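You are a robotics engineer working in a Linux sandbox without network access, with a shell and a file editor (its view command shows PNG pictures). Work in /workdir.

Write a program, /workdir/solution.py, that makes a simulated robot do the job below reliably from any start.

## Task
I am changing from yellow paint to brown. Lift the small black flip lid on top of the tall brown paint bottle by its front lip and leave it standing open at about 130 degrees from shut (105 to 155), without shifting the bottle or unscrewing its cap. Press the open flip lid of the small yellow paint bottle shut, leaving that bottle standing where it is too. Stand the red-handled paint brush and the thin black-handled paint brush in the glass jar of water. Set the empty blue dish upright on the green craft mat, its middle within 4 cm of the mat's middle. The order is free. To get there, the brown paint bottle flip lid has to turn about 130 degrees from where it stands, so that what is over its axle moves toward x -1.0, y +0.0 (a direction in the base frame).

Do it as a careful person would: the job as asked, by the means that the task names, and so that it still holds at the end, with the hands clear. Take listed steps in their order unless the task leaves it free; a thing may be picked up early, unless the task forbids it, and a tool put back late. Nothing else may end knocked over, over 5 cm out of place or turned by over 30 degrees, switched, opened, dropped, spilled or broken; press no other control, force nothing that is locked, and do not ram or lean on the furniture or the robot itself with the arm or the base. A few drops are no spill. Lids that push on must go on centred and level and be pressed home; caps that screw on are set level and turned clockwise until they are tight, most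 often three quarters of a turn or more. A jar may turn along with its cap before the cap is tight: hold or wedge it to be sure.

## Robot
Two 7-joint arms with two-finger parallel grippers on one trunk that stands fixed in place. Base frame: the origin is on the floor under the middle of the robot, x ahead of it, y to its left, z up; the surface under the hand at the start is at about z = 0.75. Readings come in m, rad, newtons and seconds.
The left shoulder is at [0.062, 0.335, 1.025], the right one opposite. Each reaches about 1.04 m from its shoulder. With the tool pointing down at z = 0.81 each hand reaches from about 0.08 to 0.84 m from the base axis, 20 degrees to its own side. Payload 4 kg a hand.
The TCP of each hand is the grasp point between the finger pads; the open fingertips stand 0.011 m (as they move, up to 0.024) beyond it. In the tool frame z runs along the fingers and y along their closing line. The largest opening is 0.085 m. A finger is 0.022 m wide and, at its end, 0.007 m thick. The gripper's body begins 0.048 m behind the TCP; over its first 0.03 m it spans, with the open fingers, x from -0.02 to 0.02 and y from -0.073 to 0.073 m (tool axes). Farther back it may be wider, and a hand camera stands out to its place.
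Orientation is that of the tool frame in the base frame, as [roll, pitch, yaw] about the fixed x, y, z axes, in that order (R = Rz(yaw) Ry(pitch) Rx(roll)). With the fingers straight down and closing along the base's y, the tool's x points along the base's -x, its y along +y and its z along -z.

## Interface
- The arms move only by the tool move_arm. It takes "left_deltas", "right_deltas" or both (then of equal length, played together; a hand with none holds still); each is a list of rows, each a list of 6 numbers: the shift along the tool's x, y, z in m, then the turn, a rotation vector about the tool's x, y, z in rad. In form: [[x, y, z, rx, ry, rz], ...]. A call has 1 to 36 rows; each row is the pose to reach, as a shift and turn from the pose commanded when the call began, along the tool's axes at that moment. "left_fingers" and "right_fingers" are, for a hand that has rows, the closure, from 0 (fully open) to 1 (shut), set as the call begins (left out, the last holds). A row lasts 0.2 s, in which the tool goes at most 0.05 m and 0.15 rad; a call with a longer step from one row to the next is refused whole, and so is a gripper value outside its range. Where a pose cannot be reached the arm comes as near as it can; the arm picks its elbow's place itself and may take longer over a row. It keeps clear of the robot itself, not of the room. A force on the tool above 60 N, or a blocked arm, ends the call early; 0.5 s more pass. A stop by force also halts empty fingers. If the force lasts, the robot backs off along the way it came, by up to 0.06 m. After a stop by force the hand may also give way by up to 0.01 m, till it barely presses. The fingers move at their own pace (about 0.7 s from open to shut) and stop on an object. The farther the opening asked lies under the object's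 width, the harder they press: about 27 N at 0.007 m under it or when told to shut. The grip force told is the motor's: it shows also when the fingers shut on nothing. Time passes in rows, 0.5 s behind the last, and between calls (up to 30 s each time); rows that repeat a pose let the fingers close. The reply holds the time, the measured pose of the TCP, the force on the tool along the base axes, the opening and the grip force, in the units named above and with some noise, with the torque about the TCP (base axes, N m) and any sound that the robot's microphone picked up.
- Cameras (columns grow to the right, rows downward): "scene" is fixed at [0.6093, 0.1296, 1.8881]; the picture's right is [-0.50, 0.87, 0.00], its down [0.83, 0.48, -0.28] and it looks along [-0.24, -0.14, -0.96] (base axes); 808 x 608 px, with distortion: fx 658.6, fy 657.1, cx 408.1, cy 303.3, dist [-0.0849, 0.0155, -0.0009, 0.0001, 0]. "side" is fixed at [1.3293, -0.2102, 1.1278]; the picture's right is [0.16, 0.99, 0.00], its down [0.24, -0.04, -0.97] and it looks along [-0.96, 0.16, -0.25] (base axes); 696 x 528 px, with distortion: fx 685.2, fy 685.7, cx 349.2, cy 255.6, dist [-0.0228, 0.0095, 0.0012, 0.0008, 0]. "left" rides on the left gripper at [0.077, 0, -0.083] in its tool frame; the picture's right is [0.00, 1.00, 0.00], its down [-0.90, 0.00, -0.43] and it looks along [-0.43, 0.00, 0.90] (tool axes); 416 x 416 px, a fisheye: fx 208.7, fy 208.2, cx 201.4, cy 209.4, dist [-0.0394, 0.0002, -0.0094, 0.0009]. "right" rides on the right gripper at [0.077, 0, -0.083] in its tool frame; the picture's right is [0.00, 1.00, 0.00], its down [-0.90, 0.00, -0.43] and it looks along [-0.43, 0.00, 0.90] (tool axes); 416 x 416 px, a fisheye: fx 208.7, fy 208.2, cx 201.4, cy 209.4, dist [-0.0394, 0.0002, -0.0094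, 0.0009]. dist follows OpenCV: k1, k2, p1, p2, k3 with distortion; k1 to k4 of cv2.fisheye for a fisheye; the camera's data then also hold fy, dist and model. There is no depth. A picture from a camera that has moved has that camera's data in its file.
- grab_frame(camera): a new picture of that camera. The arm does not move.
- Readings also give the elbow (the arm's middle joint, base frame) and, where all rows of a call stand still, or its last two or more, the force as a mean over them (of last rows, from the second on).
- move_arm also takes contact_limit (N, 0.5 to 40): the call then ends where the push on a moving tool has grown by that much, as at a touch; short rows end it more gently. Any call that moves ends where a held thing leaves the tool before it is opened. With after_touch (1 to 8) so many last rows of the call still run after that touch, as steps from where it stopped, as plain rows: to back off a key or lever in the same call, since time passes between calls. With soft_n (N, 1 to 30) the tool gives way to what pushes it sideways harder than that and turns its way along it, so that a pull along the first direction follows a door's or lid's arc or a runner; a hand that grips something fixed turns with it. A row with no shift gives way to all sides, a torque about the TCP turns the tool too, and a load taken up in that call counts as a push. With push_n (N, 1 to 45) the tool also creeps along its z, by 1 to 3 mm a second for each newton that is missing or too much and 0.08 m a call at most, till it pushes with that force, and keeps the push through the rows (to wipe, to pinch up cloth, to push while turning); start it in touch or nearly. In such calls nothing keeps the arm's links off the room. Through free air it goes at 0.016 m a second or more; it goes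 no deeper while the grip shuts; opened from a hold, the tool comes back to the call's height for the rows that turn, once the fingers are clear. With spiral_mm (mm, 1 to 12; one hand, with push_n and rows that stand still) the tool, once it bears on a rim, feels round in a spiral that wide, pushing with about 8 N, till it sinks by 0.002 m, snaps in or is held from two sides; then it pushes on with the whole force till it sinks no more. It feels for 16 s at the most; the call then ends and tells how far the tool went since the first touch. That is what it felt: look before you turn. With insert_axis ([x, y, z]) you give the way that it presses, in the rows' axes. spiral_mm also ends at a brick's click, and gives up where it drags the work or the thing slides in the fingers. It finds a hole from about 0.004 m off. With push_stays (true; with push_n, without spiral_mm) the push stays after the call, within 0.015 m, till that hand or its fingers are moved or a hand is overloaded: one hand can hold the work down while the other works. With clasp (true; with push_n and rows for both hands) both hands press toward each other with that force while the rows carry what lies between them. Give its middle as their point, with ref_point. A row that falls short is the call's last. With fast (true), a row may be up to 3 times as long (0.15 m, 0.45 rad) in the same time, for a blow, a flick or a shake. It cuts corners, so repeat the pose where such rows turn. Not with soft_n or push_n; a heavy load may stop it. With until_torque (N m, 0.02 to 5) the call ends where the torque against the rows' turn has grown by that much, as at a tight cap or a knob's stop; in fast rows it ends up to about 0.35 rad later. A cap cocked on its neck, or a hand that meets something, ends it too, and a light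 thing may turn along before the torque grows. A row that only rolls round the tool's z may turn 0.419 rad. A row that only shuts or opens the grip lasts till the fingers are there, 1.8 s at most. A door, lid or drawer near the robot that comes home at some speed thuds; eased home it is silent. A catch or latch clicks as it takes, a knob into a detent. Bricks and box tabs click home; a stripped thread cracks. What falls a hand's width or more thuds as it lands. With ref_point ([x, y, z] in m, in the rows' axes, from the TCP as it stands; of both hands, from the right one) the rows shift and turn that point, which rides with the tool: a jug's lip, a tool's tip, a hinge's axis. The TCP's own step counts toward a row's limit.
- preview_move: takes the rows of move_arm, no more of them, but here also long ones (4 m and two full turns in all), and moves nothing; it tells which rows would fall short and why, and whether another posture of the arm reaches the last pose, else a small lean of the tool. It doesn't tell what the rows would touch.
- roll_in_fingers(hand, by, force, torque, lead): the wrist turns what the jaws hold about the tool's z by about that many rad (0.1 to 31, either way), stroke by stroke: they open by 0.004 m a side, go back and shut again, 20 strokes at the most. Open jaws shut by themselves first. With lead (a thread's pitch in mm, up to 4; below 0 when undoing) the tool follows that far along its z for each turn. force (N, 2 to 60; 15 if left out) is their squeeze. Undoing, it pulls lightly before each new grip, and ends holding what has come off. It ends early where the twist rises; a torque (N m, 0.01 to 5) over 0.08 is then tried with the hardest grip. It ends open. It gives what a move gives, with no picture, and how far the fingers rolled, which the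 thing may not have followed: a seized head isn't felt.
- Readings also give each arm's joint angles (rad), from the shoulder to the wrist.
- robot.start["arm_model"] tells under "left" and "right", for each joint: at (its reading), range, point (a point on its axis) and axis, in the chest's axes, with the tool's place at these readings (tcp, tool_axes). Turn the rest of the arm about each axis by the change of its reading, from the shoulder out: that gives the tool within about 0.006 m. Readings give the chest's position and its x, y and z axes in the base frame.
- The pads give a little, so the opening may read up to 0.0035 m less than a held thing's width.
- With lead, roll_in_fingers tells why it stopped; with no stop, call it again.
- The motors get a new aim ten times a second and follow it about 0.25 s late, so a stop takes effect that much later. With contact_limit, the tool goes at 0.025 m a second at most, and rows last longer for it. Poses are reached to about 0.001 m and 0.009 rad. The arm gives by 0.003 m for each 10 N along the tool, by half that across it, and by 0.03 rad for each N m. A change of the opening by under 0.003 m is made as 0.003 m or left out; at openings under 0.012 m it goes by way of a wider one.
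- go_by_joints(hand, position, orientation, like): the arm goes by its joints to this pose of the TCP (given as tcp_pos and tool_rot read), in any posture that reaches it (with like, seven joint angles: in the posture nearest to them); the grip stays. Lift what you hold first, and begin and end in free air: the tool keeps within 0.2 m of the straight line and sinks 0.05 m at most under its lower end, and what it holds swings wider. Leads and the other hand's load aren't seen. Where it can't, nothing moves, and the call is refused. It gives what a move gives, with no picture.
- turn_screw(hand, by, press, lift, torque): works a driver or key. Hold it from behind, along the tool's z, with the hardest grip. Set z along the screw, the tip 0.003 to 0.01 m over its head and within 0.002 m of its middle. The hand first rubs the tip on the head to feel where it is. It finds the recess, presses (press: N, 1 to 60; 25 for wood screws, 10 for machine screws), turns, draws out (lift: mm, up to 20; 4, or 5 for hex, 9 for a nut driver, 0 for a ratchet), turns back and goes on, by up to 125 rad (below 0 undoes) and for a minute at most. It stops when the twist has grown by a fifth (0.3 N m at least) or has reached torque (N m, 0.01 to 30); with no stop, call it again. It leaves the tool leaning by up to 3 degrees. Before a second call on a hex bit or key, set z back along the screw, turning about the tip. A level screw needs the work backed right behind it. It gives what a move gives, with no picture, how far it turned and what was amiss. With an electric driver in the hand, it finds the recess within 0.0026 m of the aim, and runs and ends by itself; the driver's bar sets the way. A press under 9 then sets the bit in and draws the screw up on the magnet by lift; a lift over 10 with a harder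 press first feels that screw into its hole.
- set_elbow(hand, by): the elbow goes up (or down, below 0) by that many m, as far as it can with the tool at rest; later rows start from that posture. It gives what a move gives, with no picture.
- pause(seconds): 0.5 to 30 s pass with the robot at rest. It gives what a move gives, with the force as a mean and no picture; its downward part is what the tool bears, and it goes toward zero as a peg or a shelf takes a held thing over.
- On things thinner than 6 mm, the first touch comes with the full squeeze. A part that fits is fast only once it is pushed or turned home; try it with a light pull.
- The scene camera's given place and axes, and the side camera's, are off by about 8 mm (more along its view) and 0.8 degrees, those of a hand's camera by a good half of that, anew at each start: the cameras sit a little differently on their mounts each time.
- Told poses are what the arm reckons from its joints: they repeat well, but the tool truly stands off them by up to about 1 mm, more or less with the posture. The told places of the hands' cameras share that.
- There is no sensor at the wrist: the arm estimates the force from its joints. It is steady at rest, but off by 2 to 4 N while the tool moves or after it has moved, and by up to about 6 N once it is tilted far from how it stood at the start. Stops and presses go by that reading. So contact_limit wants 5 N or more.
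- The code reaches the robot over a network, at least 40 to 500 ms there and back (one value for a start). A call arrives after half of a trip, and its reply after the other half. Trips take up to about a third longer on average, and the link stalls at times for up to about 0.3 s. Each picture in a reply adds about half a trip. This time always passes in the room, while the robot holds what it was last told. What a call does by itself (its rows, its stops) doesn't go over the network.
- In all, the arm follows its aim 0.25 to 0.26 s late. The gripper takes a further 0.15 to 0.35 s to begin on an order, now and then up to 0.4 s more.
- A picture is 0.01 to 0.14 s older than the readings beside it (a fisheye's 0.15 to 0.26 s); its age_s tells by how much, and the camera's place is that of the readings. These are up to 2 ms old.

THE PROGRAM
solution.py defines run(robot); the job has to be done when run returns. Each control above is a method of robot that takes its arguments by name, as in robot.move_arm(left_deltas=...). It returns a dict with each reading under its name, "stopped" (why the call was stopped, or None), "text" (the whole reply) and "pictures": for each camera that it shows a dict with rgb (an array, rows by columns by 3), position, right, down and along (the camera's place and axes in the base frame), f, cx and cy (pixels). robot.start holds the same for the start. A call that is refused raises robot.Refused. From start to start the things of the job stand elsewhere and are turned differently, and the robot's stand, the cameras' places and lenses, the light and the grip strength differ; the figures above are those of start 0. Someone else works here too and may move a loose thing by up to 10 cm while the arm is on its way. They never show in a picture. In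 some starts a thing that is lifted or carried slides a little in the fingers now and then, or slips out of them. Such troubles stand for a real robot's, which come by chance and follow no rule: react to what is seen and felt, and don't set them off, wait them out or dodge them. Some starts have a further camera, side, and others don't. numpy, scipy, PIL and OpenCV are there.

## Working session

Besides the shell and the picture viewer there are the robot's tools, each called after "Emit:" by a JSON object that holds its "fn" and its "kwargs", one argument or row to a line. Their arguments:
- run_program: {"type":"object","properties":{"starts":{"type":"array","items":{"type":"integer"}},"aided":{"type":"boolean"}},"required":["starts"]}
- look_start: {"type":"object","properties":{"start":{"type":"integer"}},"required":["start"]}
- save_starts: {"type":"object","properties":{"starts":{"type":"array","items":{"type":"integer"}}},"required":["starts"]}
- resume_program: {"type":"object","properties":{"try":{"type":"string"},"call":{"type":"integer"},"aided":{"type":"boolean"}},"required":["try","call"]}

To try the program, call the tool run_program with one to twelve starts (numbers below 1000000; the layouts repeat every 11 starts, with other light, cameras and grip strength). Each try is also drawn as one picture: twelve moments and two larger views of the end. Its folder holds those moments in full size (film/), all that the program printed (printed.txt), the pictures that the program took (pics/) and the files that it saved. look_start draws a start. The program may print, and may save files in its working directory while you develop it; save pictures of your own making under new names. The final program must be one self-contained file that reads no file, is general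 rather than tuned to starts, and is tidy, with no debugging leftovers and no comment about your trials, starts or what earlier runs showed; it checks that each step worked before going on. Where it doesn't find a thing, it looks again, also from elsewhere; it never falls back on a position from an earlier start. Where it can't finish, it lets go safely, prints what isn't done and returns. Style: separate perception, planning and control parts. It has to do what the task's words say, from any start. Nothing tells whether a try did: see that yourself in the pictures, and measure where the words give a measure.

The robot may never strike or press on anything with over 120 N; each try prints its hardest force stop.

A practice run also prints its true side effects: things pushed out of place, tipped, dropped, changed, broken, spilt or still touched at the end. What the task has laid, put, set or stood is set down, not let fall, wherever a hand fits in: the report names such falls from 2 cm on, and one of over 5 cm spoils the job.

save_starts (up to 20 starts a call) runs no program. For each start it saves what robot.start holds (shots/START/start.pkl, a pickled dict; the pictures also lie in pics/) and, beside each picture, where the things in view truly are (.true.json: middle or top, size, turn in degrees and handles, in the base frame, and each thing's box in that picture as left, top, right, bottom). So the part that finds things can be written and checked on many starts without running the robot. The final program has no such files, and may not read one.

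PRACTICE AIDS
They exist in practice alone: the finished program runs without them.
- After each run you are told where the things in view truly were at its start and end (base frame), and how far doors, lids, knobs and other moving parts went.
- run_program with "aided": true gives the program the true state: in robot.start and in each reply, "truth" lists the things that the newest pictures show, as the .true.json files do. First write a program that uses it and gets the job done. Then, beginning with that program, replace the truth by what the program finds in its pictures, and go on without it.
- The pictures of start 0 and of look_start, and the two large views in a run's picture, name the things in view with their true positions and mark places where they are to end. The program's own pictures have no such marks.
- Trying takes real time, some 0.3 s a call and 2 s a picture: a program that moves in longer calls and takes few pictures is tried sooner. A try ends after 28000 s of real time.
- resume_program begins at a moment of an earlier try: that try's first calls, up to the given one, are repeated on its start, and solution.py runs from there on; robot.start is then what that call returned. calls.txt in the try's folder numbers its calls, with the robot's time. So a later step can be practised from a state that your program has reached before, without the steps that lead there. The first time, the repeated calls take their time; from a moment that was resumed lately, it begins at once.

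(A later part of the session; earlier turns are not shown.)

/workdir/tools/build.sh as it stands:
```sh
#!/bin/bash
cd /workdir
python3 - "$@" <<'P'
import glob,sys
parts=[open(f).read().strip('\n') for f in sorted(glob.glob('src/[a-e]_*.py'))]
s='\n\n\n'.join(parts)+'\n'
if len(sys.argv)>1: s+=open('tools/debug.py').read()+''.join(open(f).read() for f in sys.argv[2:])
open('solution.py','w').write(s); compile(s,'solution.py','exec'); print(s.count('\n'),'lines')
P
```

```bash
cd /workdir && cat src/c_kin.py; sed -n 1,140p src/c_plan.py; sed -n 190,330p src/c_plan.py; python3 -m pyflakes solution.py 2>&1 | head
```

```text
# ======================================================================================
# Planning
# ======================================================================================

WRIST = 0.31
ARM_SPAN = 0.728
OVERHEAD = 0.24
FINGER = 0.007
RELEASE = 0.025
BERTH = 0.018
HANDLE = np.arange(0.124, 0.1561, 0.004)
NECK = np.arange(0.036, 0.0761, 0.004)

# For the left hand, mirrored for the right: where the camera is, where it looks, the tool's azimuth.
SURVEY = [
    ((0.32, 0.36), (0.50, 0.30), 90), ((0.30, 0.10), (0.45, 0.15), 40), ((0.50, 0.02), (0.52, 0.18), 90),
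    ((0.48, 0.24), (0.48, 0.24), 110), ((0.68, 0.14), (0.68, 0.14), 150), ((0.72, 0.36), (0.72, 0.36), 190),
    ((0.52, 0.36), (0.66, 0.30), 240), ((0.50, 0.48), (0.50, 0.32), 130),
]


class Kinematics:
    """An arm's joints, solved with the elbow on top."""

    FREE = [0, 1, 3, 4, 5, 6]

    def __init__(self, start, hand):
        model = start["arm_model"][hand]
        chest = pose(start["chest position"], np.transpose(start["chest axes"]))
        self.zero = np.array(model["at"])
        self.low, self.high = np.transpose(model["range"])
        self.points = carry(chest, model["point"])
        self.axes = unit(np.array(model["axis"]) @ chest[:3, :3].T)
        self.tool = chest @ pose(model["tcp"], frame(model["tool_axes"][2], model["tool_axes"][0]))
        self.shoulder = self.points[1]

    def forward(self, joints):
        """The tool's pose, and each joint's point and axis."""
        R, t = np.eye(3), np.zeros(3)
        points, axes = np.empty((7, 3)), np.empty((7, 3))
        for i, angle in enumerate(joints - self.zero):
            points[i], axes[i] = R @ self.points[i] + t, R @ self.axes[i]
            R = R @ turn(self.axes[i] * angle)
            t = points[i] - R @ self.points[i]
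        return pose(t, R) @ self.tool, points, axes

    def spans(self, T):
        return 0.25 < norm(backed(T, WRIST)[:3, 3] - self.shoulder) < ARM_SPAN

    def spanned(self, T):
        """The pose, moved toward the shoulder or from it as little as the arm's length needs."""
        inward = unit(at_height(self.shoulder - backed(T, WRIST)[:3, 3], 0))
        options = (shifted(T, inward * by) for by in sorted(np.arange(-25, 50) / 100, key=abs))
        return next(filter(self.spans, options), T)

    def above(self, T, table):
        return self.spanned(overhead(T, table))

    def solve(self, T, joints):
        """The joint angles for a pose, found from these on and not held to their ranges, or None."""
        joints = joints.copy()
        for _ in range(60):
            now, points, axes = self.forward(joints)
            error = np.r_[T[:3, 3] - now[:3, 3], 0.3 * turn_vector(T[:3, :3] @ now[:3, :3].T)]
            if norm(error) < 1e-3:
                return joints
            J = np.vstack([np.cross(axes, now[:3, 3] - points).T, 0.3 * axes.T])[:, self.FREE]
            step = np.linalg.solve(J.T @ J + 1e-4 * np.eye(6), J.T @ error)
            joints[self.FREE] += step / max(1.0, np.abs(step).max() / 0.4)
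        return None

    def posture(self, poses, near):
        """(joint angles at the first pose, least room to a joint's end along the way), or None."""
        if not all(self.spans(T) for T in poses):
            return None
        facing = bearing(backed(poses[0], WRIST)[:3, 3] - self.shoulder) * self.axes[0, 2]
        track = [np.array([facing, 0.6, 0, 1.4, 0, 1.1, 0])]
        for T in [poses[0]] + through(poses, 0.08, 0.2):
            track.append(self.solve(T, track[-1]))
            if track[-1] is None:
                return None
        track, options = np.array(track[1:]), []
        if len(track) > 1 and np.abs(np.diff(track, axis=0)).max() > 1.0:
            return None
        for q in (track, track * [1, 1, 1, 1, 1, -1, 1] + [0, 0, 0, 0, np.pi, 0, np.pi]):
            q = q - 2 * np.pi * np.round((q.min(0) + q.max(0)) / (4 * np.pi))
            room = np.minimum(q - self.low, self.high - q).min()
            options.append((min(room, 0.3) - 0.02 * np.abs(q[0] - near).sum(), room, q[0]))
        _, room, joints = max(options, key=lambda option: option[0])
        return (joints, room) if room > 0.03 else None


def hand_spheres(opening):
    """Spheres (x, y, z, radius) in the tool's frame that cover the hand and the wrist."""
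    tip, half = fingertip(opening), opening / 2
    finger = [(x, half + 0.003, tip - back, 0.005) for x in (-0.006, 0.006) for back in (0.005, 0.014, 0.023)]
    finger += [(0, half + 0.01, tip - 0.04, 0.013), (0, 0.025 + 0.75 * half, tip - 0.055, 0.016),
               (0, 0.044 + 0.3 * half, -0.062, 0.02), (0, 0.035, -0.08, 0.025), (0.055, 0.025, -0.16, 0.026)]
    body = [(0, 0, -0.075, 0.03), (0, 0, -0.11, 0.04), (-0.04, 0, -0.11, 0.022), (0.05, 0, -0.11, 0.025),
            (0.081, 0, -0.108, 0.025)]
    wrist = np.linspace((0, 0, -0.15, 0.05), (0, 0, -WRIST, 0.062), 5)
    return np.vstack([finger, np.multiply(finger, [1, -1, 1, 1]), body, wrist])


def laden(opening, load):
    """The hand's spheres with small ones on these points of the tool's frame."""
    return np.vstack([hand_spheres(opening), np.column_stack([load, np.full(len(load), 0.005)])])


def overhead(T, table):
    """The pose, raised till the hand is over everything on the table."""
    spheres = hand_spheres(FULL_OPENING)
    lowest = (carry(T, spheres[:, :3])[:, 2] - spheres[:, 3]).min()
    return shifted(T, UP * max(table + OVERHEAD - lowest, 0))


def parked(hand, table):
    return pose([0.25, SIDE[hand] * 0.62, table + 0.33], tool(SIDE[hand] * rad(170)))


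def survey_poses(hand, table, aside=(0, 0, 0)):
    mirror, poses = np.array([1, SIDE[hand], 1]), []
    for eye, target, azimuth in SURVEY:
        eye, target = (at_height(eye, table + 0.36) + aside) * mirror, at_height(target, table) * mirror
        poses.append(putting(CAMERA[:3, 3], eye, frame(target - eye, -heading(SIDE[hand] * rad(azimuth)))))
    return poses


def close_poses(hand, point, height):
    """Four poses from which the camera looks down on a point."""
    s = SIDE[hand]
    eyes = at_height(point, height) + [[0, s * 0.06, 0], [-0.07, -s * 0.05, 0], [0, 0, 0], [0.07, -s * 0.05, 0]]
    return [putting(CAMERA[:3, 3], eye, tool(s * rad(110))) for eye in eyes]


def swung(A, B, yaw):
    """Poses from A to B that get there by turning this far about the vertical."""
    rest = turn_vector(A[:3, :3].T @ turn(-yaw * UP) @ B[:3, :3])
    return [pose(A[:3, 3] + k * (B[:3, 3] - A[:3, 3]), turn(k * yaw * UP) @ A[:3, :3] @ turn(k * rest))
            for k in np.linspace(0, 1, 2 + int(abs(yaw) / 0.5))]


@dataclass
class Leg:
    """Poses to go through, the spheres that ride with the tool, and the room wanted round them."""
    poses: list
    spheres: np.ndarray
    room: float


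@dataclass
class Way:
    """One way for a hand to do something, as legs by name."""
    hand: str
    cost: float
    legs: dict
    pinch: object = None

    def __getitem__(self, name):
        return self.legs[name].poses

    @property
    def poses(self):
        return [T for leg in self.legs.values() for T in leg.poses]

    def surfaces(self):
        """Points on the hand all along the way."""
        outward = np.vstack([np.eye(3), -np.eye(3), unit(list(itertools.product((1, -1), repeat=3)))])
        return np.vstack([carry(T, (leg.spheres[:, None, :3] + leg.spheres[:, None, 3:] * outward).reshape(-1, 3))
                          for leg in self.legs.values() for T in leg.poses])

    def resembles(self, other):
        pairs = [(way.poses[0], way.poses[len(way.poses) // 2], way.poses[-1]) for way in (self, other)]
        return self.hand == other.hand and all(angle_between(A, B) < 0.35 for A, B in zip(*pairs))


def by_cost(cost, *choices):
    """All combinations of the choices as (cost, combination), the cheapest first."""
    return sorted(((cost(*option), option) for option in itertools.product(*choices)), key=lambda pair: pair[0])


def choose(ways, surfaces, table, kinematics, failed):
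    """Of ways in order of cost, the one whose cost, lack of room and likeness to failed ones are least, or None."""
    tree = cKDTree(surfaces)

    def lack(leg):
        centres = np.array([carry(T, leg.spheres[:, :3]) for T in leg.poses[:1] + through(leg.poses, 0.015, 0.12)])
        radii, distance = leg.spheres[:, 3], tree.query(centres, distance_upper_bound=0.09)[0]
        gap = (np.where(radii > 0.01, np.minimum(distance, centres[..., 2] - table), distance) - radii).min()
        return max(leg.room - gap, 0) + 3 * max(-gap, 0)

    best, least = None, 0.15
    for way in ways:
        if way.cost >= least:
            break
        arm = kinematics[way.hand]
        if not all(map(arm.spans, way.poses)):
            continue
        total = way.cost + sum(penalty for other, penalty in failed if way.resembles(other))
        for leg in way.legs.values():
            total += lack(leg) if total < least else 0
        posture = total < least and arm.posture([arm.above(way.poses[0], table)] + way.poses, np.zeros(7))
        if posture:
            total += np.interp(posture[1], [0.03, 0.12, 0.3], [0.05, 0.008, 0])
            if total < least:
                best, least = way, total
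    return best


def nearer_hand(point):
    return "left" if point[1] > 0 else "right"


def shutting_ways(bottle):
    """The side of the shut fingers sweeps the lid over from behind; then their tips press it home."""
    ahead, spheres = heading(bottle.front), hand_spheres(0)
    edges = [bottle.on_lid([0.021, 0, bottle.LID], swing) for swing in rad(np.arange(105, 9, -5))]
    lid = bottle.on_lid([[0.027, 0, 0], [0.027, 0, bottle.LID]], max(bottle.swing, rad(105)))
    behind = at_height(lid[1] - ahead * 0.009, min(edges[0][2], lid[:, 2].max() - 0.005))
    home = bottle.foot + ahead * 0.008 + UP * (bottle.cap_top - 0.004)

    def price(hand, azimuth, lean):
        return 0.02 * (hand != nearer_hand(home)) + 0.01 * (1 + SIDE[hand] * np.sin(azimuth)) + abs(lean) / 20

    for cost, (hand, azimuth, lean) in by_cost(price, SIDE, bottle.front + rad([90, -90]), rad([0, 12, -12])):
        R = tool(azimuth, lean)
        over, start, *sweep, end = (putting([0, 0, fingertip(0)], point - ahead * FINGER, R)
                                    for point in [behind + UP * 0.06, behind, *edges, home])
        yield Way(hand, cost, {"approach": Leg([over, start], spheres, 0.01), "sweep": Leg(sweep, spheres, 0.005),
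                               "press": Leg([end], spheres, 0.005)})


        corners = carry(np.linalg.inv(grasp), dish.solids()[0]) @ R.T
        place = pose(goal - at_height(corners.mean(0), corners[:, 2].min()), R)
        lifted, over = shifted(grasp, UP * rise), shifted(place, UP * rise)
        yield Way(hand, cost, {
            "approach": Leg([backed(grasp, 0.1), grasp], spheres, 0.008),
            "lift": Leg([grasp, lifted], spheres, 0.005),
            "carry": Leg([lifted, over], laden(FULL_OPENING, carry(np.linalg.inv(grasp), outline)), 0.025),
            "lower": Leg([over, place], spheres, 0.005),
            "leave": Leg([place, backed(place, 0.07)], spheres, 0.005),
        })


@dataclass
class Pinch:
    """Where to take a lying brush: how far from its tip, the opening, the offset to its left, the slack left,
    and whether the bristles are on the camera's side (1) or on the other (-1)."""
    along: float
    opening: float
    offset: float
    slack: float
    side: int


def best_pinch(brush, places, rooms):
    """The place with most slack for the fingers; of equally roomy ones, that nearest the brush's middle."""
    slacks = np.minimum(rooms - FINGER, 0.012)
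    best = np.argmax(np.minimum(slacks.min(0), 0.009) - 0.005 * np.abs(places - brush.length / 2))
    faces = brush.girth(places[best]) + np.maximum(slacks[:, best], 0.002) / 2
    faces[faces.argmax()] += max(0.013 - faces.sum(), 0)
    side = 1 if places[best] > brush.length / 2 else -1
    return Pinch(places[best], faces.sum(), (faces[0] - faces[1]) / 2, slacks[:, best].min(), side)


def brush_frame(brush, fingers):
    return pose(brush.tip, frame(brush.axis, fingers))


def holding(held, brush, fingers):
    """The tool's pose that puts a brush given in the tool's frame on one in the base frame."""
    return brush_frame(brush, fingers) @ np.linalg.inv(brush_frame(held, UP))


def pinched(brush, pinch):
    """The brush in the tool's frame."""
    tip = np.array([pinch.side * pinch.along, 0, fingertip(0.006) - Brush.LYING])
    return replace(brush, tip=tip, axis=np.array([-pinch.side, 0.0, 0.0]))


def pinch_pose(brush, pinch, kinematics):
    """Fingers down beside the brush, leaning about it as little as the arm's length needs."""
    aside = unit(np.cross(UP, brush.axis))
    outward = aside * np.sign(aside @ (brush.foot - kinematics.shoulder))
    for lean in rad([0, 4, 8, 14]):
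        T = shifted(holding(pinched(brush, pinch), brush, outward * np.tan(lean) - UP), aside * pinch.offset)
        if kinematics.spans(backed(T, 0.08)):
            break
    return T


def taking_legs(grasp, pinch, lifted):
    return {"approach": Leg([backed(grasp, 0.08), grasp], hand_spheres(pinch.opening), -1),
            "lift": Leg([shifted(grasp, UP * 0.03), lifted], hand_spheres(0.006), 0.005)}


def standing_ways(brush, pinch, jar, kinematics):
    """The brush goes level to over the jar, swings bristles down and goes in, leaning as it will rest.

    It is carried so high that it clears the jar even if it should come to hang from the fingers.
    """
    pinches = {side: replace(pinch, side=side) for side in (1, -1)}
    helds = {side: pinched(brush, pinches[side]) for side in pinches}
    loads = {side: laden(0.006, helds[side].at(np.arange(0.005, brush.length, 0.012))) for side in pinches}
    grasps = {(hand, side): pinch_pose(brush, pinches[side], kinematics[hand]) for hand in SIDE for side in pinches}

    def price(hand, side, yaw, lean, aside, rise):
        unhandy = 0.03 * (hand != nearer_hand(jar.foot)) + 0.012 * (side != pinch.side)
        return unhandy + abs(yaw) / 600 + (rad(22) - lean) / 30 + abs(aside) / 4 + rise / 15

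    choices = by_cost(price, SIDE, pinches, rad(np.arange(-270, 271, 15)), rad([22, 15]),
                      (0, 0.008, -0.008, 0.013, -0.013), (0, 0.04, 0.08))
    for cost, (hand, side, yaw, lean, aside, rise) in choices:
        grasp, spheres, ahead = grasps[hand, side], loads[side], heading(bearing(brush.axis) + yaw)
        lifted = kinematics[hand].spanned(pose(at_height(grasp[:3, 3], jar.foot[2] + 0.277), grasp[:3, :3]))
        level = putting(CAMERA[:3, 3], jar.foot + UP * 0.36, tool(bearing(side * ahead)))
        mouth, axis = jar.mouth + np.cross(UP, ahead) * aside, UP * np.cos(lean) + ahead * np.sin(lean)
        floor = at_height(mouth, jar.foot[2] + Jar.FLOOR) - ahead * np.sqrt(0.019 ** 2 - aside ** 2)
        over, entry, end = (holding(helds[side], replace(brush, tip=tip, axis=axis), ahead)
                            for tip in (mouth + UP * (0.03 + rise), mouth, floor))
        yield Way(hand, cost, taking_legs(grasp, pinch, lifted) | {
            "carry": Leg(swung(lifted, level, yaw), spheres, 0.02), "swing": Leg([level, over], spheres, 0.012),
            "lower": Leg([over, entry, end], spheres, 0.005),
            "leave": Leg([end, backed(end, 0.06)], hand_spheres(RELEASE), 0.012),
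        }, pinches[side])


def returning_ways(hand, grasp, pinch, kinematics):
    """The fingers come down leaning toward the bristles, so that a brush that hangs from them slides out flat."""
    tips = [0, 0, fingertip(0.006)]
    for tilt in rad([40, 30, 20, 10, 0]):
        over, low, end = (putting(tips, carry(grasp, tips) + UP * rise, grasp[:3, :3] @ turn([0, pinch.side * lean, 0]))
                          for rise, lean in ((0.2, tilt), (0.075, tilt), (0.02, 0)))
        poses = [kinematics.spanned(over), low, end]
        yield Way(hand, (rad(40) - tilt) / 20, {"lower": Leg(poses, hand_spheres(0.006), 0.005)})


def laying_ways(brush, pinch, scene, kinematics):
    """The brush is laid on bare table among the job's things, where its handle can be taken."""
    hand, held = nearer_hand(scene.things["jar"].foot), pinched(brush, pinch)
    spheres = laden(0.006, held.at(np.arange(0.005, brush.length, 0.012)))
    grasp = pinch_pose(brush, pinch, kinematics[hand])
    bounds = cv2.convexHull(np.array([thing.foot[:2] for thing in scene.things.values() if thing], np.float32))
    spots = [spot for spot in Plan(*WORKSPACE, 0.015).points(scene.table + Brush.LYING).reshape(-1, 3)
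             if cv2.pointPolygonTest(bounds, spot[:2].tolist(), True) > -0.05 and scene.bare_round(spot[None]) > 0.012]
    along = np.arange(0, brush.length + 0.001, 0.01)
    wanted = np.where((along > HANDLE[0] - 0.012) | (np.abs(along - pinch.along) < 0.012), 0.026, 0.014)

    def laid(spot, yaw):
        axis = heading(bearing(brush.axis) + yaw)
        return replace(brush, tip=spot - axis * brush.length / 2, axis=axis)

    def price(spot, yaw, rise):
        lack = np.maximum(wanted - scene.bare_round(laid(spot, yaw).at(along)), 0).max()
        return 3 * lack + apart(spot, brush.foot) / 40 + abs(yaw) / 400 + rise / 20

    for cost, (spot, yaw, rise) in by_cost(price, spots, rad(np.arange(-165, 181, 15)), (0.06, 0.14, 0.2)):
        place = holding(held, laid(spot, yaw), -UP)
        lifted, over = kinematics[hand].spanned(shifted(grasp, UP * rise)), shifted(place, UP * rise)
        again = [shifted(place, laid(spot, yaw).axis * (HANDLE[0] - pinch.along) + UP * z) for z in (0.08, 0.01)]
        yield Way(hand, cost, taking_legs(grasp, pinch, lifted) | {
            "carry": Leg(swung(lifted, over, yaw), spheres, 0.02),
            "lower": Leg([over, shifted(place, UP * 0.01)], spheres, 0.012),
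            "leave": Leg([backed(place, 0.06)] + again, hand_spheres(RELEASE), 0.012),
        }, pinch)
python3.13: No module named pyflakes
```

```bash
cd /workdir && tools/build.sh && awk 'length>120' solution.py | wc -l && grep -n "open(\|pickle\|truth\|debug" solution.py; cp solution.py /tmp/solution_038.py; rm -rf /tmp/src_038; cp -r src /tmp/src_038; md5sum solution.py
```

```text
1899 lines
0
1710:    def brown_is_open(self):
b8657e6150ed9509f623a22f6f0fa656  solution.py
```

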